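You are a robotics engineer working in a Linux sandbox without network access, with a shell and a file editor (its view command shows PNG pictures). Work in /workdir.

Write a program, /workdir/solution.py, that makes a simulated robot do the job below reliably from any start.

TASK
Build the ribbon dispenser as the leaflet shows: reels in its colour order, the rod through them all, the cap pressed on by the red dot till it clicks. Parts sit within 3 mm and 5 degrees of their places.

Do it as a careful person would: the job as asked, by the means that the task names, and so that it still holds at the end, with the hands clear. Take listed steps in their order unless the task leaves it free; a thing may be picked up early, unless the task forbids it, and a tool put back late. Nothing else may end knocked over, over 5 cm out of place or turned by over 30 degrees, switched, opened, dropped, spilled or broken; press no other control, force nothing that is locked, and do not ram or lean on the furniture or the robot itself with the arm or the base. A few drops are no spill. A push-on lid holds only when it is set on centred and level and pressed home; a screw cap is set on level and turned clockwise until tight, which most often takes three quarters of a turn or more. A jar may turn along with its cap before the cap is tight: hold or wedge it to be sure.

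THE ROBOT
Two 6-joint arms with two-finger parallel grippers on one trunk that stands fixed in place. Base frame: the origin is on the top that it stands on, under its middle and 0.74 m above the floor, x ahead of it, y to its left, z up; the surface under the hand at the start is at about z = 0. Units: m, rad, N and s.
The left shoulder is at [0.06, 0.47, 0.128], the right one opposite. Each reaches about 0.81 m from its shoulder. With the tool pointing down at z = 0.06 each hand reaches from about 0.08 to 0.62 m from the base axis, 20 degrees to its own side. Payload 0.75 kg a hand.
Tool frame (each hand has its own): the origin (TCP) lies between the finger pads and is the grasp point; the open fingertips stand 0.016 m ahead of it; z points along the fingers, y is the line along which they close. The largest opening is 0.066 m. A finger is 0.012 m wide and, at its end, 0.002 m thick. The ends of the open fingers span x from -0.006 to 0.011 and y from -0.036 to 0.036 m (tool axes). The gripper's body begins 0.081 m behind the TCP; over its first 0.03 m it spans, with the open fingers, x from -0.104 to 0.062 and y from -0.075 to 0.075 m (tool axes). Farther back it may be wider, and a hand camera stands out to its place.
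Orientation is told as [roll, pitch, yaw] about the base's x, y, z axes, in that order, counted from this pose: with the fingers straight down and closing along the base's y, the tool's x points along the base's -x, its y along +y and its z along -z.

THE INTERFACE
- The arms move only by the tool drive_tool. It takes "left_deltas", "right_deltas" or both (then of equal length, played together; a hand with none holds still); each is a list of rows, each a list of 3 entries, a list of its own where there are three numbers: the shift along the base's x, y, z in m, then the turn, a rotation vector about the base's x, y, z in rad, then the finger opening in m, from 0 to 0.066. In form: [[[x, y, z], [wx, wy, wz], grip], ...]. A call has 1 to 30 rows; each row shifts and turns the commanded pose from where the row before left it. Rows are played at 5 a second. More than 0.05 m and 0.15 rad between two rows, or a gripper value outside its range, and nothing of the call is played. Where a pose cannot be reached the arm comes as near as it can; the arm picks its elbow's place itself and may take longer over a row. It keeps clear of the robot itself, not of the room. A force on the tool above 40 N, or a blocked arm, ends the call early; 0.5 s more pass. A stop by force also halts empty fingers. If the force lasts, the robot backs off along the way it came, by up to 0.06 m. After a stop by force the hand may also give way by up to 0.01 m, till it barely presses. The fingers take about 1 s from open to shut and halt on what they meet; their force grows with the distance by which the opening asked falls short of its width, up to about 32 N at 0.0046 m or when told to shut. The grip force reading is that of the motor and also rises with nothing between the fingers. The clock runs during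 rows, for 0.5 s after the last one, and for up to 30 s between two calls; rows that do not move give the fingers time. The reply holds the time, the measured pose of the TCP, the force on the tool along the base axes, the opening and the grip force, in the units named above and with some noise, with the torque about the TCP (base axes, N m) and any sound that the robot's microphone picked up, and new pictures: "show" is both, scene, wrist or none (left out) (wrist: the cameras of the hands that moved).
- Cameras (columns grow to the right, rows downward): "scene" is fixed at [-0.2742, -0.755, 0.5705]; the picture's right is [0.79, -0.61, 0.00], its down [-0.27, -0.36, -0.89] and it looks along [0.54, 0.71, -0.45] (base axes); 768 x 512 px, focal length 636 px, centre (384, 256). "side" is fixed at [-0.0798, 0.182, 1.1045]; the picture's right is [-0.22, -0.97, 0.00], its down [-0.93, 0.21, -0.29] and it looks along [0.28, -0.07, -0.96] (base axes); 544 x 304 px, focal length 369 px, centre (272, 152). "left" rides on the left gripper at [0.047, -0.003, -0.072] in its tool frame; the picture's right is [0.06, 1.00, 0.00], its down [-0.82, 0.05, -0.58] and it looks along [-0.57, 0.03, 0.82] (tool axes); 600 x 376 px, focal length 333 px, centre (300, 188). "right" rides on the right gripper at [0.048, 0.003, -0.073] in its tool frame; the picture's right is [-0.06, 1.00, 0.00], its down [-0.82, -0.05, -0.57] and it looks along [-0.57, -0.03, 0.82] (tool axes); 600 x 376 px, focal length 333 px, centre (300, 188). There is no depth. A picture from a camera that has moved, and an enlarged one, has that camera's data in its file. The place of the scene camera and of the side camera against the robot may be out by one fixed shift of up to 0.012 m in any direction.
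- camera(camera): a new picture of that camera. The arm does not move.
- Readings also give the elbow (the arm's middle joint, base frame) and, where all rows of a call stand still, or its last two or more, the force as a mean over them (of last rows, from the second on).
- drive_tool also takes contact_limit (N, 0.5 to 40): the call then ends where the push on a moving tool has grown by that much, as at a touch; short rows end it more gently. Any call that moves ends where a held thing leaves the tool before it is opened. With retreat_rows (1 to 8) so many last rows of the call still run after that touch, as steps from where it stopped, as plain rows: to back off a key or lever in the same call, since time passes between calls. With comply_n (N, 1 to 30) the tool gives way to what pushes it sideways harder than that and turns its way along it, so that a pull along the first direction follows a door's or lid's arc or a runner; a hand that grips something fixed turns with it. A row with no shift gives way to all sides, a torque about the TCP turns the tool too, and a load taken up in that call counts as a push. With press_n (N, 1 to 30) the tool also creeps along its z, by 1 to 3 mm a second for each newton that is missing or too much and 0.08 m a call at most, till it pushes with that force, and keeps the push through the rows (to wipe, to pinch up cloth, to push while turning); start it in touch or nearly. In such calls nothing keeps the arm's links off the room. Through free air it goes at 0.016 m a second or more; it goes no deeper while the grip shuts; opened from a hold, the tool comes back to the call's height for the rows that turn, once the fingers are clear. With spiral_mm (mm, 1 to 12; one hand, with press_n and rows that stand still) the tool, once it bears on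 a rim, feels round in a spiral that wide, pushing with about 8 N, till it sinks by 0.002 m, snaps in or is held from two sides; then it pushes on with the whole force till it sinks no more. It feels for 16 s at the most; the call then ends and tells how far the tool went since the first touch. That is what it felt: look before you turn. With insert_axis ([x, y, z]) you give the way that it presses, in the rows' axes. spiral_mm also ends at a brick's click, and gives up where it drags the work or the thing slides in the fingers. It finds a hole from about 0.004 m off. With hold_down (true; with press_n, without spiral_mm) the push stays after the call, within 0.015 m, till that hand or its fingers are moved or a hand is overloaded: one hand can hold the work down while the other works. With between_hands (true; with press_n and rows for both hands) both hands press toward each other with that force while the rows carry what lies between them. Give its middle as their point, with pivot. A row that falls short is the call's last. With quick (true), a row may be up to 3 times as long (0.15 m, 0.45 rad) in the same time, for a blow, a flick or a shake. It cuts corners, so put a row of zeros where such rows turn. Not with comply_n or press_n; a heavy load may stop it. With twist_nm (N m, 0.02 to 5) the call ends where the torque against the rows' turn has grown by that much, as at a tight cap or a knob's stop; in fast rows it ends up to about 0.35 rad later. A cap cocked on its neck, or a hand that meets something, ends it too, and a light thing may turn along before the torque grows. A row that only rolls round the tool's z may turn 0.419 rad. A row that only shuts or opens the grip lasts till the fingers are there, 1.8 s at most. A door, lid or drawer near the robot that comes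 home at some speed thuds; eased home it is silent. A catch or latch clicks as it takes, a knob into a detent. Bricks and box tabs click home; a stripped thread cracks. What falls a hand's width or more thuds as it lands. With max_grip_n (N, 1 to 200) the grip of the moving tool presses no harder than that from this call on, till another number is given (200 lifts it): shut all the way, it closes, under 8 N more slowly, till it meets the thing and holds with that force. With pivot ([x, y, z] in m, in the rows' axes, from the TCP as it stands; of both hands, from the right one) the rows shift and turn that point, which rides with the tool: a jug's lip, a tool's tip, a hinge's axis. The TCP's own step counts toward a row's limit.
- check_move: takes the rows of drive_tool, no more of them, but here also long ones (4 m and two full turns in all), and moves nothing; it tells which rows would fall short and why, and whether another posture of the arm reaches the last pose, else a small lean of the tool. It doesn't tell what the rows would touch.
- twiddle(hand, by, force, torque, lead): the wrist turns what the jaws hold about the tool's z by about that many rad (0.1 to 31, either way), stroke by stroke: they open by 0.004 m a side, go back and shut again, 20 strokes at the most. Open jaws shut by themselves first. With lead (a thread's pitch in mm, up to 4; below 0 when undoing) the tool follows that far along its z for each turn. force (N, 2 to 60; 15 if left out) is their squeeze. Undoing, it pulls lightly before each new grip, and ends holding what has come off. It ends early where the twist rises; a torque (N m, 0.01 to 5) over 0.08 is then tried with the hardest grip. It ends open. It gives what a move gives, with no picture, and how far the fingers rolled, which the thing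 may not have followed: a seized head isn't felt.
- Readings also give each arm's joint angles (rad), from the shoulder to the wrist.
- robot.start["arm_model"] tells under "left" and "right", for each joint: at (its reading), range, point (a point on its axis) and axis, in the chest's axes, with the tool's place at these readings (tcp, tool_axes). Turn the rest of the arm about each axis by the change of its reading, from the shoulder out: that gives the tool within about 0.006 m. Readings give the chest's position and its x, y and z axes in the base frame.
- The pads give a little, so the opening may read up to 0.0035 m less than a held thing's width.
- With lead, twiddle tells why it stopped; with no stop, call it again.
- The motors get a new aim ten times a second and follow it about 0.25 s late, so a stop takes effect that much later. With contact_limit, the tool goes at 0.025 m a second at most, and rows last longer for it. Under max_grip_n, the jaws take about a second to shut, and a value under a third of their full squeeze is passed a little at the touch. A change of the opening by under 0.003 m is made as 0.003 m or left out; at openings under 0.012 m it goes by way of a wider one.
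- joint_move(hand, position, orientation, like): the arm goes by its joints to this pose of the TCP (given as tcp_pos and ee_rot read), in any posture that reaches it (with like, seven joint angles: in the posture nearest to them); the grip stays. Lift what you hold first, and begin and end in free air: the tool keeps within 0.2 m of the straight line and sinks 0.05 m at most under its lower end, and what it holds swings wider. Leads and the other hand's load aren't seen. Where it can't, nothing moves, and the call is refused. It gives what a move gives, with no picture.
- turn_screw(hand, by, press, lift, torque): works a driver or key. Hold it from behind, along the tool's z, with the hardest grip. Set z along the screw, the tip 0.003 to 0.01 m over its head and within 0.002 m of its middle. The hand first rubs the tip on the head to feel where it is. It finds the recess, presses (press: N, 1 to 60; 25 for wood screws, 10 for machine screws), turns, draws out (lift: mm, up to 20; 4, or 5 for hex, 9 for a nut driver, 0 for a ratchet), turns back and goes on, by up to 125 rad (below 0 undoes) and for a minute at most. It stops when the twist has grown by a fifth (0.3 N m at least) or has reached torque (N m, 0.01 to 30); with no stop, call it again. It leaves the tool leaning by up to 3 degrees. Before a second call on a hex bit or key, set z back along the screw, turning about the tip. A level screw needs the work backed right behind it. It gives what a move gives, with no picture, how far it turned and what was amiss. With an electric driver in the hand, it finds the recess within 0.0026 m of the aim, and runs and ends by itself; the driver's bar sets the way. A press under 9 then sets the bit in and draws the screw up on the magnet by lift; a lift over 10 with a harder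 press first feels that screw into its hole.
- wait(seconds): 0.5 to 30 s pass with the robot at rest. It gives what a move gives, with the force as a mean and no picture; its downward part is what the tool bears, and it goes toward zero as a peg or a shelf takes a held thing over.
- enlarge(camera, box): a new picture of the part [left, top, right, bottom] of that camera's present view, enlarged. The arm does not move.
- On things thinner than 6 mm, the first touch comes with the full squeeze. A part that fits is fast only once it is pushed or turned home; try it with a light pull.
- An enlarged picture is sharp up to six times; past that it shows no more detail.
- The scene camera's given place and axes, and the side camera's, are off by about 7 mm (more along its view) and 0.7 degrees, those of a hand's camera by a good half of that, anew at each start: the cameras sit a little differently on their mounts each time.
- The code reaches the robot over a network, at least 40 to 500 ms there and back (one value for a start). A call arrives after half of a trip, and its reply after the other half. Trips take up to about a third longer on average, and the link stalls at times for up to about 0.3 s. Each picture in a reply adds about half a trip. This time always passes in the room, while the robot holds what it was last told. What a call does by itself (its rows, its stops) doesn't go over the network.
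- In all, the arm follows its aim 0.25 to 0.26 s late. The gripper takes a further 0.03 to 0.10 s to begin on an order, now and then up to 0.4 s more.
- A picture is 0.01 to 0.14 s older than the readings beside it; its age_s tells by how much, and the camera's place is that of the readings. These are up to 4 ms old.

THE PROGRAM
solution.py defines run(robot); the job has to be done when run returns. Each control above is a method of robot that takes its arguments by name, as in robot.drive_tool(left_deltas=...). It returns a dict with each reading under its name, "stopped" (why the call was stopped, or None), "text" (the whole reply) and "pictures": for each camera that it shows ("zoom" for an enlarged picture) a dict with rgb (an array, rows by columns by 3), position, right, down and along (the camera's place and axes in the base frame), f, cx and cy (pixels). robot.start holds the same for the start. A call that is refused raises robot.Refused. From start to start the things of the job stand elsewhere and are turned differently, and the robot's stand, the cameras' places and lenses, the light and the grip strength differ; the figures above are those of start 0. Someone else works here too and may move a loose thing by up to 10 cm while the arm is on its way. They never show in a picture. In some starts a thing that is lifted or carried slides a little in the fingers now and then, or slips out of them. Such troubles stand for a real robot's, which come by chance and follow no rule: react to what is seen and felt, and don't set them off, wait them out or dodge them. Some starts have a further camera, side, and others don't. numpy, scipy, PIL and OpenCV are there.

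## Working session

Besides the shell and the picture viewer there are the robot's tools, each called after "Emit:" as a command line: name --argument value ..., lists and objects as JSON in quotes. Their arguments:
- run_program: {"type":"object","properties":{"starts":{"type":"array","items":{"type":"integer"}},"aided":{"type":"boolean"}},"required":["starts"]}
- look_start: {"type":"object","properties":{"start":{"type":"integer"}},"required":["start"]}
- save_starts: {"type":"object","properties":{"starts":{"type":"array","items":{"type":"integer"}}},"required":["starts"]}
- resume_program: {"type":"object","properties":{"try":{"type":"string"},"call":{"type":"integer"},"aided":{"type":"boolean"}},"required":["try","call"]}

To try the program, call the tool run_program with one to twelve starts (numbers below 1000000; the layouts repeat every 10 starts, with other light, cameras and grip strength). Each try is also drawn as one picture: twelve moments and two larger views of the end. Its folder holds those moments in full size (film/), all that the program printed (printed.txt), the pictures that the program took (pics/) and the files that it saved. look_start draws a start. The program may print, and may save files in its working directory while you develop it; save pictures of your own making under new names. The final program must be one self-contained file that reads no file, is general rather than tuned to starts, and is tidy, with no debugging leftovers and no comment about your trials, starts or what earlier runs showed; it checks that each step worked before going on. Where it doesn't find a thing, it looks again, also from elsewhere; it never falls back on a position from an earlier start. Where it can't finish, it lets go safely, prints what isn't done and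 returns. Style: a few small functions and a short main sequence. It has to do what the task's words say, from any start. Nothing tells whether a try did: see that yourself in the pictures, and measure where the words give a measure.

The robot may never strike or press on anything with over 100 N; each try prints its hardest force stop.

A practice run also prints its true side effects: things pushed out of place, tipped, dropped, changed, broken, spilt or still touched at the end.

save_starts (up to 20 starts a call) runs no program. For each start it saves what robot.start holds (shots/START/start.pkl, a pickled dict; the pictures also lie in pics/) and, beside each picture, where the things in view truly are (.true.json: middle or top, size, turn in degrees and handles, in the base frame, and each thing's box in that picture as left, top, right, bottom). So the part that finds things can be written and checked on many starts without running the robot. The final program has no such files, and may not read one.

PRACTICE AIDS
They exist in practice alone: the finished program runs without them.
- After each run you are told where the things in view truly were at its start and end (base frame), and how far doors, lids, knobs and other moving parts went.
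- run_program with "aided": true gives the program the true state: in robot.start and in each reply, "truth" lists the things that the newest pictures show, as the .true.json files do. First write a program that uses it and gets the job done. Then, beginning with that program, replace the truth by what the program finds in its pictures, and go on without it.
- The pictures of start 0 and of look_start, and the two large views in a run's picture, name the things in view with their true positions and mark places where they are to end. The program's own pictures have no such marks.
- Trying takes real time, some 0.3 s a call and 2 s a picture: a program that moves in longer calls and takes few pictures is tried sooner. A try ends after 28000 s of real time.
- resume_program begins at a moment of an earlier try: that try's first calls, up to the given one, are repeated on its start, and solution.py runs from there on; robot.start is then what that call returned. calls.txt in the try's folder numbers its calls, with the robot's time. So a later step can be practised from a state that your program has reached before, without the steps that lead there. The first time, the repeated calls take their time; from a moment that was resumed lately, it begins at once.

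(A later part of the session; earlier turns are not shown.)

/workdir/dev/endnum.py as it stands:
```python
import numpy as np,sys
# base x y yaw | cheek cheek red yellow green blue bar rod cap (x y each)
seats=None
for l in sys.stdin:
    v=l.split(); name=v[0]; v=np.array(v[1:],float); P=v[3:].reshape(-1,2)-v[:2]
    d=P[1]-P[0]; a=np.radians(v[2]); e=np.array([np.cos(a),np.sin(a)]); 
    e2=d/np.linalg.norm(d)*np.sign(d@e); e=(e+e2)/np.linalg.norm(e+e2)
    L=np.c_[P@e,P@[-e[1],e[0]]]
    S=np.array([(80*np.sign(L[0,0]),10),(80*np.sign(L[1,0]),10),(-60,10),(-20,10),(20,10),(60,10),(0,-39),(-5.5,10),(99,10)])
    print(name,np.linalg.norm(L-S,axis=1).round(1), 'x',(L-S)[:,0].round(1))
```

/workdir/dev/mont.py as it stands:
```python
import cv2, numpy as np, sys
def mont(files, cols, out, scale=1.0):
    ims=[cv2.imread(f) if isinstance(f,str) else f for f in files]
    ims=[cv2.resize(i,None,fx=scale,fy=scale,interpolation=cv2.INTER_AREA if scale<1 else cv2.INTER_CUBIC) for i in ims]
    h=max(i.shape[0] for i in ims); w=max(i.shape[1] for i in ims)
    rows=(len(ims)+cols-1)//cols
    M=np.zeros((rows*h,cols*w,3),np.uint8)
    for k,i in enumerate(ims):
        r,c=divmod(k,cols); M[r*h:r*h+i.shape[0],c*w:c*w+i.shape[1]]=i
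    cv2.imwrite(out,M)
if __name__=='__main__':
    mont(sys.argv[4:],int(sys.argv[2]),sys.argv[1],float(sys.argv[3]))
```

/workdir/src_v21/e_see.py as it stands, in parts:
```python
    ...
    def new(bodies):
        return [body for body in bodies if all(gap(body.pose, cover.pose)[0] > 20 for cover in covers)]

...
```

Emit:
run_program --starts '[12000,12101,12202,12303,12404,12505,12606,12707,12808,12909]'

```text
start 12000: the program ran to its end; ended at 1172 s after 505 calls; force stops 0; side effects: none; picture: runs/065_start12000/film.png
truly, at the start (base frame, m): dispenser base middle [0.202, 0.037, 0.018], turned -94.0 degrees; dispenser cheek middle [0.211, -0.124, 0.043], turned -104.0 degrees; dispenser cheek middle [0.196, -0.182, 0.043], turned -104.0 degrees; red satin reel middle [0.249, 0.284, 0.038], turned -61.0 degrees; yellow satin reel middle [0.19, 0.389, 0.038], turned -61.0 degrees; green satin reel middle [0.278, 0.232, 0.038], turned -61.0 degrees; blue satin reel middle [0.219, 0.336, 0.038], turned -61.0 degrees; guide bar middle [0.171, -0.279, 0.024], turned -104.0 degrees; reel rod middle [0.029, 0.167, 0.024], turned 10.0 degrees; red rod cap middle [-0.001, -0.175, 0.02], turned 123.0 degrees; reel cradle middle [0.234, 0.31, 0.008], turned -61.0 degrees; parts board middle [0.188, -0.216, 0.009], turned -104.0 degrees; leaflet middle [0.47, 0.051, 0.133], turned -88.0 degrees; rod rest middle [0.03, 0.163, 0.012], turned -80.0 degrees; orange overlock cone middle [0.53, 0.505, 0.051], turned -90.0 degrees
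truly, at the end (base frame, m): dispenser base middle [0.2, 0.034, 0.018], turned -96.0 degrees; dispenser cheek middle [0.202, -0.047, 0.042], turned -96.0 degrees; dispenser cheek middle [0.218, 0.112, 0.042], turned -96.0 degrees; red satin reel middle [0.216, 0.093, 0.048], turned -96.0 degrees; yellow satin reel middle [0.212, 0.051, 0.048], turned -96.0 degrees; green satin reel middle [0.208, 0.011, 0.048], turned -96.0 degrees; blue satin reel middle [0.204, -0.028, 0.048], turned -96.0 degrees; guide bar middle [0.171, -0.279, 0.024], turned -104.0 degrees; reel rod middle [0.029, 0.167, 0.024], turned 10.0 degrees; red rod cap middle [-0.001, -0.175, 0.02], turned 123.0 degrees; reel cradle middle [0.245, 0.316, 0.008], turned -61.0 degrees; parts board middle [0.188, -0.216, 0.009], turned -104.0 degrees; orange overlock cone middle [0.53, 0.505, 0.051], turned -90.0 degrees; teal overlock cone middle [0.55, 0.58, 0.051], turned -90.0 degrees; rod rest middle [0.03, 0.163, 0.012], turned -80.0 degrees
Trouble with the blue reel: the left arm does not reach far enough
Trouble with the rod: the rod is not where it was seen
Trouble with the rod: the rod is not where it was seen
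Trouble with the rod: the rod is not where it was seen
Trouble with the rod: the rod is not where it was seen
Trouble with the rod: the rod is not where it was seen
Not done: rod, cap, guide bar

start 12101: the program ran to its end; ended at 881 s after 464 calls; force stops 0; side effects: none; picture: runs/065_start12101/film.png
truly, at the start (base frame, m): dispenser base middle [0.183, -0.087, 0.018], turned -89.0 degrees; dispenser cheek middle [0.308, -0.195, 0.043], turned -88.0 degrees; dispenser cheek middle [0.31, -0.255, 0.043], turned -88.0 degrees; red satin reel middle [0.168, 0.205, 0.038], turned -99.0 degrees; yellow satin reel middle [0.186, 0.323, 0.038], turned -99.0 degrees; green satin reel middle [0.159, 0.146, 0.038], turned -99.0 degrees; blue satin reel middle [0.177, 0.264, 0.038], turned -99.0 degrees; guide bar middle [0.313, -0.355, 0.024], turned -88.0 degrees; reel rod middle [0.022, 0.214, 0.024], turned 8.0 degrees; red rod cap middle [0.024, -0.224, 0.02], turned 115.0 degrees; leaflet middle [0.417, 0.077, 0.133], turned -93.0 degrees; parts board middle [0.311, -0.29, 0.009], turned -88.0 degrees; reel cradle middle [0.173, 0.235, 0.008], turned -99.0 degrees; orange overlock cone middle [0.53, 0.405, 0.051], turned -90.0 degrees; teal overlock cone middle [0.55, 0.48, 0.051], turned -90.0 degrees; rod rest middle [0.024, 0.21, 0.012], turned -82.0 degrees
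truly, at the end (base frame, m): dispenser base middle [0.182, -0.088, 0.018], turned -89.0 degrees; dispenser cheek middle [0.194, -0.168, 0.042], turned -89.0 degrees; dispenser cheek middle [0.191, -0.009, 0.042], turned -89.0 degrees; red satin reel middle [0.191, -0.03, 0.048], turned -89.0 degrees; yellow satin reel middle [0.192, -0.069, 0.048], turned -89.0 degrees; green satin reel middle [0.193, -0.11, 0.048], turned -89.0 degrees; blue satin reel middle [0.194, -0.15, 0.048], turned -89.0 degrees; guide bar middle [0.143, -0.09, 0.027], turned -89.0 degrees; reel rod middle [0.192, -0.083, 0.048], turned 1.0 degrees; red rod cap middle [0.194, -0.188, 0.048], turned -179.0 degrees; parts board middle [0.311, -0.29, 0.009], turned -88.0 degrees; reel cradle middle [0.172, 0.235, 0.008], turned -99.0 degrees; orange overlock cone middle [0.53, 0.405, 0.051], turned -90.0 degrees; teal overlock cone middle [0.55, 0.48, 0.051], turned -90.0 degrees; cap rest middle [0.023, -0.224, 0.006], turned -65.0 degrees; rod rest middle [0.024, 0.21, 0.012], turned -82.0 degrees
Done.

start 12202: the program ran to its end; ended at 709 s after 439 calls; force stops 0; side effects: none; picture: runs/065_start12202/film.png
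truly, at the start (base frame, m): dispenser base middle [0.149, -0.046, 0.018], turned -107.0 degrees; dispenser cheek middle [0.223, -0.265, 0.043], turned -88.0 degrees; dispenser cheek middle [0.225, -0.325, 0.043], turned -88.0 degrees; red satin reel middle [0.32, 0.104, 0.038], turned -77.0 degrees; yellow satin reel middle [0.292, 0.221, 0.038], turned -77.0 degrees; green satin reel middle [0.333, 0.046, 0.038], turned -77.0 degrees; blue satin reel middle [0.306, 0.163, 0.038], turned -77.0 degrees; guide bar middle [0.228, -0.425, 0.024], turned -88.0 degrees; reel rod middle [0.11, 0.257, 0.024], turned -25.0 degrees; red rod cap middle [-0.008, -0.265, 0.02], turned 120.0 degrees; leaflet middle [0.491, -0.124, 0.133], turned -92.0 degrees; reel cradle middle [0.313, 0.133, 0.008], turned -77.0 degrees; rod rest middle [0.109, 0.253, 0.012], turned -115.0 degrees; parts board middle [0.226, -0.36, 0.009], turned -88.0 degrees; orange overlock cone middle [0.53, 0.405, 0.051], turned -90.0 degrees; cap rest middle [-0.008, -0.265, 0.006], turned -60.0 degrees
truly, at the end (base frame, m): dispenser base middle [0.149, -0.047, 0.018], turned -107.0 degrees; dispenser cheek middle [0.135, -0.125, 0.042], turned -107.0 degrees; dispenser cheek middle [0.182, 0.026, 0.042], turned -107.0 degrees; red satin reel middle [0.176, 0.007, 0.048], turned -107.0 degrees; yellow satin reel middle [0.164, -0.031, 0.048], turned -107.0 degrees; green satin reel middle [0.152, -0.07, 0.048], turned -107.0 degrees; blue satin reel middle [0.14, -0.108, 0.048], turned -107.0 degrees; guide bar middle [0.111, -0.035, 0.027], turned -107.0 degrees; reel rod middle [0.16, -0.045, 0.048], turned -18.0 degrees; red rod cap middle [0.129, -0.145, 0.048], turned 162.0 degrees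; parts board middle [0.232, -0.359, 0.009], turned -89.0 degrees; orange overlock cone middle [0.53, 0.405, 0.051], turned -90.0 degrees; rod rest middle [0.108, 0.253, 0.012], turned -115.0 degrees; teal overlock cone middle [0.55, 0.48, 0.051], turned -90.0 degrees; reel cradle middle [0.312, 0.133, 0.008], turned -77.0 degrees; cap rest middle [-0.008, -0.265, 0.006], turned -60.0 degrees
Trouble with the guide bar: the guide bar was gripped askew, and now lies where the hand can stand upright
Done.

start 12303: the program ran to its end; ended at 816 s after 450 calls; force stops 0; side effects: none; picture: runs/065_start12303/film.png
truly, at the start (base frame, m): dispenser base middle [0.176, -0.06, 0.018], turned -63.0 degrees; dispenser cheek middle [0.262, -0.234, 0.043], turned -106.0 degrees; dispenser cheek middle [0.245, -0.292, 0.043], turned -106.0 degrees; red satin reel middle [0.162, 0.17, 0.038], turned -104.0 degrees; yellow satin reel middle [0.191, 0.287, 0.038], turned -104.0 degrees; green satin reel middle [0.147, 0.112, 0.038], turned -104.0 degrees; blue satin reel middle [0.176, 0.228, 0.038], turned -104.0 degrees; guide bar middle [0.217, -0.388, 0.024], turned -106.0 degrees; reel rod middle [0.003, 0.222, 0.024], turned -32.0 degrees; red rod cap middle [0.1, -0.238, 0.02], turned 82.0 degrees; leaflet middle [0.427, -0.042, 0.133], turned -92.0 degrees; orange overlock cone middle [0.53, 0.405, 0.051], turned -90.0 degrees; teal overlock cone middle [0.55, 0.48, 0.051], turned -90.0 degrees; reel cradle middle [0.169, 0.199, 0.008], turned -104.0 degrees; parts board middle [0.236, -0.325, 0.009], turned -106.0 degrees; cap rest middle [0.1, -0.238, 0.006], turned -98.0 degrees
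truly, at the end (base frame, m): dispenser base middle [0.177, -0.062, 0.018], turned -63.0 degrees; dispenser cheek middle [0.15, 0.014, 0.042], turned -63.0 degrees; dispenser cheek middle [0.223, -0.128, 0.042], turned -63.0 degrees; red satin reel middle [0.16, -0.005, 0.048], turned -63.0 degrees; yellow satin reel middle [0.178, -0.039, 0.048], turned -63.0 degrees; green satin reel middle [0.196, -0.076, 0.048], turned -64.0 degrees; blue satin reel middle [0.214, -0.112, 0.048], turned -63.0 degrees; guide bar middle [0.142, -0.079, 0.027], turned -63.0 degrees; reel rod middle [0.184, -0.052, 0.048], turned 27.0 degrees; red rod cap middle [0.231, -0.146, 0.048], turned -154.0 degrees; parts board middle [0.235, -0.325, 0.009], turned -106.0 degrees; cap rest middle [0.099, -0.238, 0.006], turned -98.0 degrees; reel cradle middle [0.167, 0.2, 0.008], turned -104.0 degrees; orange overlock cone middle [0.53, 0.405, 0.051], turned -90.0 degrees; teal overlock cone middle [0.55, 0.48, 0.051], turned -90.0 degrees; rod rest middle [0.0, 0.219, 0.012], turned -122.0 degrees
Done.

start 12404: the program ran to its end; ended at 1197 s after 449 calls; force stops 0; side effects: none; picture: runs/065_start12404/film.png
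truly, at the start (base frame, m): dispenser base middle [0.173, -0.049, 0.018], turned -73.0 degrees; dispenser cheek middle [0.267, -0.218, 0.043], turned -98.0 degrees; dispenser cheek middle [0.258, -0.277, 0.043], turned -98.0 degrees; red satin reel middle [0.178, 0.183, 0.038], turned -75.0 degrees; yellow satin reel middle [0.147, 0.3, 0.038], turned -75.0 degrees; green satin reel middle [0.193, 0.125, 0.038], turned -75.0 degrees; blue satin reel middle [0.162, 0.241, 0.038], turned -75.0 degrees; guide bar middle [0.244, -0.376, 0.024], turned -98.0 degrees; reel rod middle [0.028, 0.206, 0.024], turned 24.0 degrees; red rod cap middle [0.075, -0.286, 0.02], turned 73.0 degrees; parts board middle [0.253, -0.312, 0.009], turned -98.0 degrees; orange overlock cone middle [0.53, 0.455, 0.051], turned -90.0 degrees; reel cradle middle [0.17, 0.212, 0.008], turned -75.0 degrees; cap rest middle [0.075, -0.286, 0.006], turned -107.0 degrees; teal overlock cone middle [0.55, 0.53, 0.051], turned -90.0 degrees
truly, at the end (base frame, m): dispenser base middle [0.174, -0.053, 0.018], turned -73.0 degrees; dispenser cheek middle [0.207, -0.127, 0.042], turned -73.0 degrees; dispenser cheek middle [0.161, 0.026, 0.042], turned -73.0 degrees; red satin reel middle [0.167, 0.007, 0.048], turned -73.0 degrees; yellow satin reel middle [0.178, -0.033, 0.048], turned -73.0 degrees; green satin reel middle [0.19, -0.071, 0.048], turned -73.0 degrees; blue satin reel middle [0.201, -0.109, 0.048], turned -73.0 degrees; guide bar middle [0.137, -0.064, 0.027], turned -73.0 degrees; reel rod middle [0.182, -0.045, 0.048], turned 17.0 degrees; red rod cap middle [0.212, -0.145, 0.048], turned -163.0 degrees; parts board middle [0.253, -0.312, 0.009], turned -98.0 degrees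; cap rest middle [0.075, -0.286, 0.006], turned -107.0 degrees; reel cradle middle [0.168, 0.212, 0.008], turned -75.0 degrees; orange overlock cone middle [0.53, 0.455, 0.051], turned -90.0 degrees; teal overlock cone middle [0.55, 0.53, 0.051], turned -90.0 degrees; rod rest middle [0.031, 0.202, 0.012], turned -66.0 degrees
Trouble with the guide bar: the guide bar is not in its place
Done.

start 12505: the program ran to its end; ended at 843 s after 445 calls; force stops 0; side effects: none; picture: runs/065_start12505/film.png
truly, at the start (base frame, m): dispenser base middle [0.202, -0.045, 0.018], turned -58.0 degrees; dispenser cheek middle [0.326, -0.224, 0.043], turned -118.0 degrees; dispenser cheek middle [0.298, -0.277, 0.043], turned -118.0 degrees; red satin reel middle [0.223, 0.182, 0.038], turned -76.0 degrees; yellow satin reel middle [0.194, 0.298, 0.038], turned -76.0 degrees; green satin reel middle [0.238, 0.124, 0.038], turned -76.0 degrees; blue satin reel middle [0.208, 0.24, 0.038], turned -76.0 degrees; guide bar middle [0.251, -0.365, 0.024], turned -118.0 degrees; reel rod middle [0.024, 0.224, 0.024], turned -23.0 degrees; red rod cap middle [0.015, -0.286, 0.02], turned 94.0 degrees; leaflet middle [0.464, 0.063, 0.133], turned -95.0 degrees; orange overlock cone middle [0.53, 0.405, 0.051], turned -90.0 degrees; teal overlock cone middle [0.55, 0.48, 0.051], turned -90.0 degrees; parts board middle [0.281, -0.307, 0.009], turned -118.0 degrees; reel cradle middle [0.216, 0.211, 0.008], turned -76.0 degrees; rod rest middle [0.023, 0.22, 0.012], turned -113.0 degrees
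truly, at the end (base frame, m): dispenser base middle [0.204, -0.049, 0.018], turned -56.0 degrees; dispenser cheek middle [0.257, -0.11, 0.042], turned -56.0 degrees; dispenser cheek middle [0.169, 0.023, 0.042], turned -56.0 degrees; red satin reel middle [0.18, 0.005, 0.048], turned -56.0 degrees; yellow satin reel middle [0.202, -0.028, 0.048], turned -56.0 degrees; green satin reel middle [0.225, -0.062, 0.048], turned -56.0 degrees; blue satin reel middle [0.246, -0.093, 0.048], turned -56.0 degrees; guide bar middle [0.171, -0.071, 0.027], turned -56.0 degrees; reel rod middle [0.21, -0.039, 0.048], turned 34.0 degrees; red rod cap middle [0.268, -0.126, 0.048], turned -146.0 degrees; parts board middle [0.281, -0.307, 0.009], turned -118.0 degrees; reel cradle middle [0.213, 0.211, 0.008], turned -76.0 degrees; orange overlock cone middle [0.53, 0.405, 0.051], turned -90.0 degrees; teal overlock cone middle [0.55, 0.48, 0.051], turned -90.0 degrees; cap rest middle [0.015, -0.286, 0.006], turned -86.0 degrees; rod rest middle [0.023, 0.22, 0.012], turned -113.0 degrees
Trouble with the cap: a move was cut short: out of reach
Done.

start 12606: the program ran to its end; ended at 857 s after 451 calls; force stops 0; side effects: none; picture: runs/065_start12606/film.png
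truly, at the start (base frame, m): dispenser base middle [0.181, 0.062, 0.018], turned -87.0 degrees; dispenser cheek middle [0.186, -0.1, 0.043], turned -91.0 degrees; dispenser cheek middle [0.184, -0.16, 0.043], turned -91.0 degrees; red satin reel middle [0.188, 0.317, 0.038], turned -101.0 degrees; yellow satin reel middle [0.211, 0.435, 0.038], turned -101.0 degrees; green satin reel middle [0.177, 0.258, 0.038], turned -101.0 degrees; blue satin reel middle [0.2, 0.376, 0.038], turned -101.0 degrees; guide bar middle [0.183, -0.26, 0.024], turned -91.0 degrees; reel rod middle [0.01, 0.242, 0.024], turned 7.0 degrees; red rod cap middle [0.098, -0.172, 0.02], turned 127.0 degrees; orange overlock cone middle [0.53, 0.505, 0.051], turned -90.0 degrees; teal overlock cone middle [0.55, 0.58, 0.051], turned -90.0 degrees; reel cradle middle [0.194, 0.347, 0.008], turned -101.0 degrees; parts board middle [0.184, -0.195, 0.009], turned -91.0 degrees
truly, at the end (base frame, m): dispenser base middle [0.181, 0.06, 0.018], turned -88.0 degrees; dispenser cheek middle [0.194, -0.02, 0.042], turned -88.0 degrees; dispenser cheek middle [0.188, 0.14, 0.042], turned -88.0 degrees; red satin reel middle [0.189, 0.119, 0.048], turned -88.0 degrees; yellow satin reel middle [0.19, 0.078, 0.048], turned -88.0 degrees; green satin reel middle [0.192, 0.041, 0.048], turned -88.0 degrees; blue satin reel middle [0.193, 0.001, 0.048], turned -88.0 degrees; guide bar middle [0.142, 0.059, 0.027], turned -88.0 degrees; reel rod middle [0.191, 0.066, 0.048], turned 2.0 degrees; red rod cap middle [0.195, -0.039, 0.048], turned -178.0 degrees; reel cradle middle [0.193, 0.347, 0.008], turned -101.0 degrees; orange overlock cone middle [0.53, 0.505, 0.051], turned -90.0 degrees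; parts board middle [0.184, -0.196, 0.009], turned -91.0 degrees; teal overlock cone middle [0.55, 0.58, 0.051], turned -90.0 degrees; cap rest middle [0.097, -0.172, 0.006], turned -53.0 degrees; rod rest middle [0.01, 0.237, 0.012], turned -83.0 degrees
Done.

start 12707: the program ran to its end; ended at 982 s after 576 calls; force stops 0; side effects: none; picture: runs/065_start12707/film.png
truly, at the start (base frame, m): dispenser base middle [0.204, -0.039, 0.018], turned -83.0 degrees; dispenser cheek middle [0.232, -0.254, 0.043], turned -81.0 degrees; dispenser cheek middle [0.242, -0.313, 0.043], turned -81.0 degrees; red satin reel middle [0.233, 0.2, 0.038], turned -88.0 degrees; yellow satin reel middle [0.228, 0.32, 0.038], turned -88.0 degrees; green satin reel middle [0.235, 0.14, 0.038], turned -88.0 degrees; blue satin reel middle [0.23, 0.26, 0.038], turned -88.0 degrees; guide bar middle [0.258, -0.412, 0.024], turned -81.0 degrees; reel rod middle [0.085, 0.222, 0.024], turned -1.0 degrees; red rod cap middle [0.144, -0.329, 0.02], turned 101.0 degrees; leaflet middle [0.447, 0.036, 0.133], turned -97.0 degrees; reel cradle middle [0.231, 0.23, 0.008], turned -88.0 degrees; rod rest middle [0.086, 0.218, 0.012], turned -91.0 degrees; parts board middle [0.247, -0.348, 0.009], turned -81.0 degrees; orange overlock cone middle [0.53, 0.405, 0.051], turned -90.0 degrees; cap rest middle [0.144, -0.329, 0.006], turned -79.0 degrees
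truly, at the end (base frame, m): dispenser base middle [0.202, -0.044, 0.018], turned -84.0 degrees; dispenser cheek middle [0.221, -0.122, 0.042], turned -84.0 degrees; dispenser cheek middle [0.204, 0.036, 0.042], turned -84.0 degrees; red satin reel middle [0.206, 0.015, 0.048], turned -84.0 degrees; yellow satin reel middle [0.21, -0.023, 0.048], turned -84.0 degrees; green satin reel middle [0.214, -0.064, 0.048], turned -84.0 degrees; blue satin reel middle [0.219, -0.104, 0.048], turned -84.0 degrees; guide bar middle [0.163, -0.048, 0.027], turned -84.0 degrees; reel rod middle [0.212, -0.037, 0.048], turned 6.0 degrees; red rod cap middle [0.223, -0.142, 0.048], turned 6.0 degrees; parts board middle [0.247, -0.348, 0.009], turned -81.0 degrees; cap rest middle [0.143, -0.329, 0.006], turned -80.0 degrees; reel cradle middle [0.229, 0.229, 0.008], turned -88.0 degrees; rod rest middle [0.086, 0.218, 0.012], turned -91.0 degrees
Trouble with the red reel: the red reel is not seen in the fingers
Trouble with the cap: the cap is out of reach
Done.

start 12808: the program ran to its end; ended at 676 s after 384 calls; force stops 0; side effects: none; picture: runs/065_start12808/film.png
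truly, at the start (base frame, m): dispenser base middle [0.143, 0.023, 0.018], turned -75.0 degrees; dispenser cheek middle [0.201, -0.144, 0.043], turned -95.0 degrees; dispenser cheek middle [0.195, -0.204, 0.043], turned -95.0 degrees; red satin reel middle [0.23, 0.293, 0.038], turned -90.0 degrees; yellow satin reel middle [0.231, 0.413, 0.038], turned -90.0 degrees; green satin reel middle [0.23, 0.233, 0.038], turned -90.0 degrees; blue satin reel middle [0.231, 0.353, 0.038], turned -90.0 degrees; guide bar middle [0.187, -0.304, 0.024], turned -95.0 degrees; reel rod middle [0.008, 0.249, 0.024], turned -28.0 degrees; red rod cap middle [0.035, -0.22, 0.02], turned 71.0 degrees; reel cradle middle [0.23, 0.323, 0.008], turned -90.0 degrees; orange overlock cone middle [0.53, 0.505, 0.051], turned -90.0 degrees; parts board middle [0.192, -0.239, 0.009], turned -95.0 degrees; teal overlock cone middle [0.55, 0.58, 0.051], turned -90.0 degrees
truly, at the end (base frame, m): dispenser base middle [0.143, 0.022, 0.018], turned -75.0 degrees; dispenser cheek middle [0.174, -0.053, 0.042], turned -75.0 degrees; dispenser cheek middle [0.133, 0.101, 0.042], turned -75.0 degrees; red satin reel middle [0.138, 0.081, 0.048], turned -75.0 degrees; yellow satin reel middle [0.148, 0.042, 0.048], turned -75.0 degrees; green satin reel middle [0.158, 0.004, 0.048], turned -75.0 degrees; blue satin reel middle [0.169, -0.035, 0.048], turned -75.0 degrees; guide bar middle [0.106, 0.012, 0.027], turned -75.0 degrees; reel rod middle [0.152, 0.029, 0.048], turned -165.0 degrees; red rod cap middle [0.179, -0.072, 0.048], turned -166.0 degrees; reel cradle middle [0.231, 0.323, 0.008], turned -90.0 degrees; parts board middle [0.192, -0.239, 0.009], turned -95.0 degrees;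 orange overlock cone middle [0.53, 0.505, 0.051], turned -90.0 degrees; rod rest middle [0.006, 0.244, 0.012], turned -117.0 degrees; cap rest middle [0.035, -0.22, 0.006], turned -109.0 degrees; teal overlock cone middle [0.55, 0.58, 0.051], turned -90.0 degrees
Done.

start 12909: the program ran to its end; ended at 718 s after 413 calls; force stops 0; side effects: none; picture: runs/065_start12909/film.png
truly, at the start (base frame, m): dispenser base middle [0.206, 0.063, 0.018], turned -101.0 degrees; dispenser cheek middle [0.268, -0.128, 0.043], turned -123.0 degrees; dispenser cheek middle [0.236, -0.178, 0.043], turned -123.0 degrees; red satin reel middle [0.236, 0.311, 0.038], turned -104.0 degrees; yellow satin reel middle [0.265, 0.427, 0.038], turned -104.0 degrees; green satin reel middle [0.222, 0.252, 0.038], turned -104.0 degrees; blue satin reel middle [0.25, 0.369, 0.038], turned -104.0 degrees; guide bar middle [0.182, -0.262, 0.024], turned -123.0 degrees; reel rod middle [0.058, 0.201, 0.024], turned 23.0 degrees; red rod cap middle [0.062, -0.232, 0.02], turned 58.0 degrees; reel cradle middle [0.243, 0.34, 0.008], turned -104.0 degrees; orange overlock cone middle [0.53, 0.505, 0.051], turned -90.0 degrees; teal overlock cone middle [0.55, 0.58, 0.051], turned -90.0 degrees; parts board middle [0.217, -0.208, 0.009], turned -123.0 degrees; leaflet middle [0.452, 0.094, 0.133], turned -88.0 degrees
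truly, at the end (base frame, m): dispenser base middle [0.205, 0.06, 0.018], turned -101.0 degrees; dispenser cheek middle [0.199, -0.02, 0.042], turned -101.0 degrees; dispenser cheek middle [0.231, 0.136, 0.042], turned -101.0 degrees; red satin reel middle [0.227, 0.116, 0.048], turned -101.0 degrees; yellow satin reel middle [0.219, 0.077, 0.048], turned -101.0 degrees; green satin reel middle [0.211, 0.037, 0.048], turned -101.0 degrees; blue satin reel middle [0.203, -0.002, 0.048], turned -101.0 degrees; guide bar middle [0.166, 0.068, 0.027], turned -101.0 degrees; reel rod middle [0.216, 0.064, 0.048], turned -11.0 degrees; red rod cap middle [0.196, -0.039, 0.048], turned -11.0 degrees; reel cradle middle [0.243, 0.34, 0.008], turned -103.0 degrees; orange overlock cone middle [0.53, 0.505, 0.051], turned -90.0 degrees; parts board middle [0.217, -0.208, 0.009], turned -123.0 degrees; cap rest middle [0.062, -0.233, 0.006], turned -123.0 degrees; teal overlock cone middle [0.55, 0.58, 0.051], turned -90.0 degrees; rod rest middle [0.061, 0.197, 0.012], turned -67.0 degrees
Done.
```

```bash
cd /workdir; python3 dev/endnum.py <<E
12101 182 -88 -89 194 -168 191 -9 191 -30 192 -69 193 -110 194 -150 143 -90 192 -83 194 -188
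12202 149 -47 -107 135 -125 182 26 176 7 164 -31 152 -70 140 -108 111 -35 160 -45 129 -145
12303 177 -62 -63 150 14 223 -128 160 -5 178 -39 196 -76 214 -112 142 -79 184 -52 231 -146
12404 174 -53 -73 207 -127 161 26 167 7 178 -33 190 -71 201 -109 137 -64 182 -45 212 -145
12505 204 -49 -56 257 -110 169 23 180 5 202 -28 225 -62 246 -93 171 -71 210 -39 268 -126
12606 181 60 -88 194 -20 188 140 189 119 190 78 192 41 193 1 142 59 191 66 195 -39
12707 202 -44 -84 221 -122 204 36 206 15 210 -23 214 -64 219 -104 163 -48 212 -37 223 -142
12808 143 22 -75 174 -53 133 101 138 81 148 42 158 4 169 -35 106 12 152 29 179 -72
12909 205 60 -101 199 -20 231 136 227 116 219 77 211 37 203 -2 166 68 216 64 196 -39
E
ls runs/065_start12000 runs/065_start12000/pics | tail -40; tail -60 runs/065_start12000/calls.txt | cut -c1-200; sed -n 1000,1045p solution.py
```

```text
12101 [0.6 1.3 2.2 1.2 2.3 2.4 1.3 0.7 1.2] x [0.2 1.2 2.2 1.2 2.2 2.2 1.3 0.7 1.2]
12202 [1.4 0.5 0.5 0.5 1.1 1.1 0.9 0.4 0.6] x [-1.3  0.5  0.4  0.3  1.1  0.9 -0.3  0.3  0.5]
12303 [0.6 0.9 1.7 1.4 1.2 1.4 0.8 0.8 0.4] x [ 0.  -0.3  1.5 -0.   1.1  1.4 -0.8 -0.2  0.4]
12404 [0.4 0.8 0.9 2.1 1.9 1.5 0.5 0.2 0.3] x [ 0.4  0.6  0.6  2.   1.9  1.4 -0.2  0.2  0.1]
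12505 [0.2 1.1 1.8 1.4 2.5 0.5 0.7 0.8 0.7] x [ 0.2  0.7  1.8  1.4  2.5 -0.1 -0.   0.5  0.6]
12606 [0.4 0.3 1.3 2.4 0.7 0.6 0.4 0.2 0.6] x [ 0.4  0.3  1.3  2.3 -0.6 -0.6 -0.4 -0.1  0.4]
12707 [0.8 0.8 1.8 0.2 1.2 1.6 0.3 0.8 0.8] x [-0.4  0.7  1.8 -0.   1.2  1.5 -0.1 -0.4  0.7]
12808 [0.8 1.3 1.8 2.  1.3 1.8 0.7 1.2 1.2] x [0.5 1.1 1.7 2.  1.3 1.8 0.1 1.1 1.1]
12909 [0.4 0.7 1.  0.7 1.4 1.2 0.8 0.6 0.6] x [-0.4  0.4  0.8  0.6  1.4  1.2 -0.2 -0.6 -0.2]
482_left.json
482_left.png
488_left.json
488_left.png
491_left.json
491_left.png
494_left.json
494_left.png
498_left.json
498_left.png
501_left.json
501_left.png
505_left.json
505_left.png
510_left.json
510_left.png
517_left.json
517_left.png
521_left.json
521_left.png
524_left.json
524_left.png
530_left.json
530_left.png
533_left.json
533_left.png
536_left.json
536_left.png
541_left.json
541_left.png
544_left.json
544_left.png
547_left.json
547_left.png
553_left.json
553_left.png
557_left.json
557_left.png
561_left.json
561_left.png
446 1017.0 s drive_tool
447 1017.2 s camera
448 1020.5 s check_move
449 1023.5 s drive_tool
450 1025.8 s drive_tool
451 1027.5 s drive_tool
452 1027.7 s camera
453 1035.1 s drive_tool
454 1036.4 s drive_tool
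455 1037.7 s drive_tool
456 1040.2 s drive_tool
457 1043.5 s drive_tool
458 1045.2 s drive_tool
459 1045.4 s camera
460 1047.3 s check_move
461 1050.2 s drive_tool
462 1052.6 s drive_tool
463 1052.8 s camera
464 1062.8 s drive_tool
465 1064.5 s drive_tool
466 1064.7 s camera
467 1067.9 s check_move
468 1071.0 s drive_tool
469 1073.3 s drive_tool
470 1075.0 s drive_tool
471 1075.2 s camera
472 1085.3 s drive_tool
473 1087.2 s drive_tool
474 1087.4 s camera
475 1092.5 s drive_tool
476 1094.2 s drive_tool
477 1094.4 s camera
478 1097.1 s check_move
479 1100.8 s drive_tool
480 1103.1 s drive_tool
481 1104.8 s drive_tool
482 1105.0 s camera
483 1115.5 s drive_tool
484 1117.2 s drive_tool
485 1117.3 s camera
486 1122.8 s drive_tool
487 1124.5 s drive_tool
488 1124.7 s camera
489 1126.6 s check_move
490 1129.3 s drive_tool
491 1131.6 s drive_tool
492 1133.4 s drive_tool
493 1133.5 s camera
494 1143.2 s drive_tool
495 1144.9 s drive_tool
496 1146.6 s drive_tool
497 1146.8 s camera
498 1150.1 s check_move
499 1153.1 s drive_tool
500 1155.4 s drive_tool
501 1155.6 s camera
502 1163.2 s drive_tool
503 1165.7 s drive_tool
504 1170.0 s drive_tool
505 1171.7 s drive_tool
        travel(arm, grasp @ shift(z=-60))
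        expected, part.pose = part.pose, look_closely(bench, arm, part)
        if part.pose is not None and np.all(np.less(gap(expected @ hold, part.pose @ hold), (8, 5))):
            return hold, part.pose @ inv(expected) @ grasp
    raise Trouble(f"the {part.name} is not where it was seen")


def grasp_at(arm, grasp, width):
    arm.grip, sag = min(OPEN, width + 20), arm.sag
    arm.settle(grasp @ shift(z=-40), within=1.5)
    arm.settle(grasp, pace=12)
    if gap(arm.at, grasp)[0] > 4:
        arm.sag = sag
        raise Trouble("the fingers met something")
    arm.fingers(0)
    if not width - 7 < arm.opening < width + 3:
        raise Trouble("the fingers did not get hold")


def pick(bench, arm, part):
    hold, grasp = approach(bench, arm, part)
    grasp_at(arm, grasp, part.width)
    part.hand, part.in_hand, part.taken = arm, inv(hold), (arm.joints, hold)
    arm.move(shift(z=55) @ arm.at, pace=8, free=False)


def back_off(arm, opening):
    arm.fingers(opening)
    arm.move(eased(arm, arm.at @ shift(z=-60)), pace=15, free=False)
    arm.grip = OPEN


def let_go(bench, part, opening):
    arm = part.hand
    part.on_base, part.hand = inv(bench.base) @ bench.where(part), None
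    back_off(arm, opening)


def put_back(part, along=0):
    """Set the held part down where it was taken from, or this far along its length from there."""
    arm, (joints, hold) = part.hand, part.taken
    aside = pose(along * part.pose[:3, 0])
    goal = shift(z=3) @ aside @ arm.tool(joints) @ pose(inv(hold)[:3, 3] - part.in_hand[:3, 3])
    travel(arm, shift(z=15) @ goal @ shift(z=-40))
    arm.settle(shift(z=15) @ goal)
    arm.move(goal, pace=5, free=False)
```

View /workdir/runs/065_start12000/film.png

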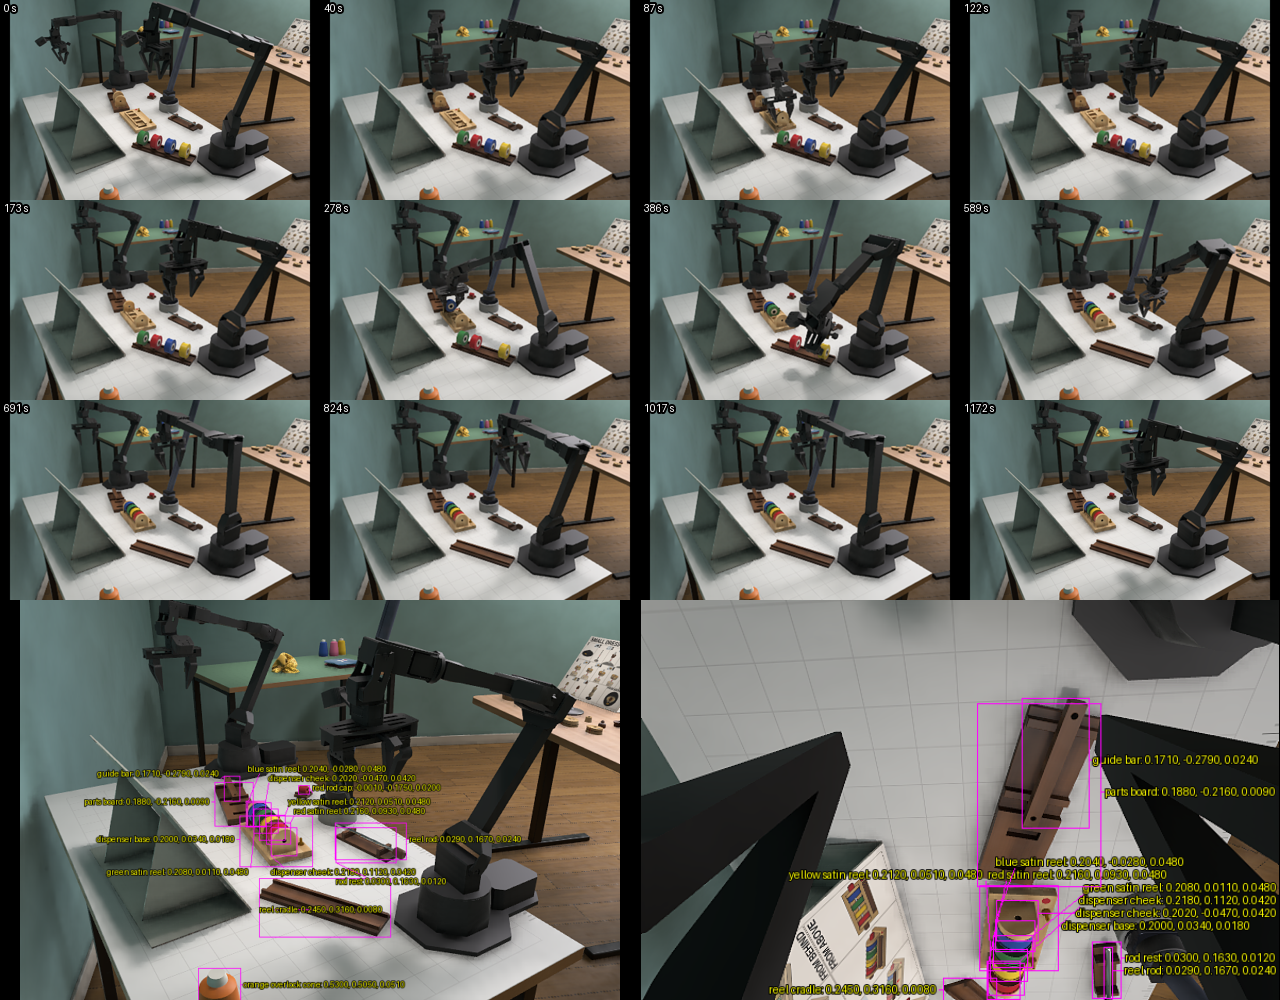

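```bash
cd /workdir; ls runs/065_start12000/pics/*.png | xargs -n1 basename | tr '\n' ' '; echo; cat dev/common.py | head -60; python3 - <<E
from PIL import Image
import glob
fs=sorted(glob.glob('runs/065_start12000/pics/*_left.png'))[-8:]
W=Image.new('RGB',(1200,376*4))
for i,f in enumerate(fs):
    W.paste(Image.open(f),(600*(i%2),376*(i//2))); print(f)
W.save('/tmp/m.png')
E
```

```text
000_left.png 000_right.png 000_scene.png 000_side.png 007_right.png 011_right.png 015_right.png 019_right.png 024_right.png 039_right.png 042_right.png 054_right.png 064_right.png 068_right.png 070_right.png 081_right.png 087_right.png 101_right.png 106_right.png 108_right.png 110_right.png 116_right.png 123_left.png 128_left.png 132_left.png 135_left.png 139_left.png 145_left.png 149_left.png 161_left.png 163_left.png 170_left.png 175_left.png 177_left.png 182_left.png 187_left.png 192_left.png 203_left.png 206_left.png 213_left.png 216_left.png 221_left.png 230_left.png 238_left.png 248_left.png 253_left.png 255_left.png 257_left.png 262_left.png 264_left.png 271_left.png 276_left.png 279_left.png 289_left.png 291_left.png 297_left.png 299_left.png 305_left.png 308_left.png 313_left.png 316_left.png 321_left.png 324_left.png 327_left.png 332_left.png 335_left.png 338_left.png 344_left.png 347_left.png 352_left.png 360_left.png 364_left.png 367_left.png 371_left.png 376_left.png 379_left.png 383_left.png 387_left.png 390_left.png 394_left.png 398_left.png 403_left.png 410_left.png 414_left.png 418_left.png 421_left.png 424_left.png 429_left.png 433_left.png 437_left.png 440_left.png 444_left.png 448_left.png 451_left.png 455_left.png 462_left.png 465_left.png 471_left.png 474_left.png 478_left.png 482_left.png 488_left.png 491_left.png 494_left.png 498_left.png 501_left.png 505_left.png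 510_left.png 517_left.png 521_left.png 524_left.png 530_left.png 533_left.png 536_left.png 541_left.png 544_left.png 547_left.png 553_left.png 557_left.png 561_left.png 
import sys,pickle,glob,os
sys.path.insert(0,'/workdir/dev')
from mont import mont
for _f in sorted(glob.glob('/workdir/src/[a-y]_*.py')): exec(compile(open(_f).read(),_f,'exec'),globals())
np.set_printoptions(precision=2,suppress=True,linewidth=190)
def load(f): return pickle.load(open(f,'rb'))
def note(*a): pass
say=print
def campose(p):
    R=np.c_[p['right'],p['down'],p['along']]; u,_,v=np.linalg.svd(R); return pose(np.array(p['position'])*1e3,u@v)
def tw(T): return twist(T)/RADIANS
def overlay(view,bodies,covers=(),scale=1,label=''):
    im=cv2.resize(np.ascontiguousarray(view.rgb[...,::-1]),None,fx=scale,fy=scale,interpolation=cv2.INTER_CUBIC)
    for b in bodies:
        t=Trace(view,b,[*bodies,*covers],3)
        if not len(t.points): continue
        m,w=t.misses(1.0)
        for p,ww in zip(t.pixels,w):
            q=((p+0.5)*scale-0.5)*16
            cv2.circle(im,(int(q[0]),int(q[1])),8,(0,255,0) if ww>0.15 else (255,0,255),-1,cv2.LINE_AA,4)
    cv2.putText(im,label,(3,14),0,0.5,(0,255,255),1)
    return im
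def unpack(d):
    b=Body(None,None); b.__dict__.update(d)
    if isinstance(d['shape'],str): b.name=d['shape']; b.shape=globals()[d['shape']]
    else: b.name='?'; b.shape=Shape(); b.shape.__dict__.update(d['shape'])
    return b
def rundir(r): return r if os.path.isdir(r) else sorted(glob.glob(f'/workdir/runs/{r}*'))[-1]
def getnote(run,n):
    d=load(f'{rundir(run)}/n{int(n):03d}.pkl')
    v=View(dict(rgb=cv2.imdecode(d['jpg'],1),f=d['f'],cx=d['centre'][0]+.5,cy=d['centre'][1]+.5),d['pose'])
    B=[unpack(b) for b in d['bodies']]
    for b in B: b.carrier=None if b.carrier is None else B[b.carrier]
    return v,B,[unpack(b) for b in d['covers']],d
runs/065_start12000/pics/533_left.png
runs/065_start12000/pics/536_left.png
runs/065_start12000/pics/541_left.png
runs/065_start12000/pics/544_left.png
runs/065_start12000/pics/547_left.png
runs/065_start12000/pics/553_left.png
runs/065_start12000/pics/557_left.png
runs/065_start12000/pics/561_left.png
```

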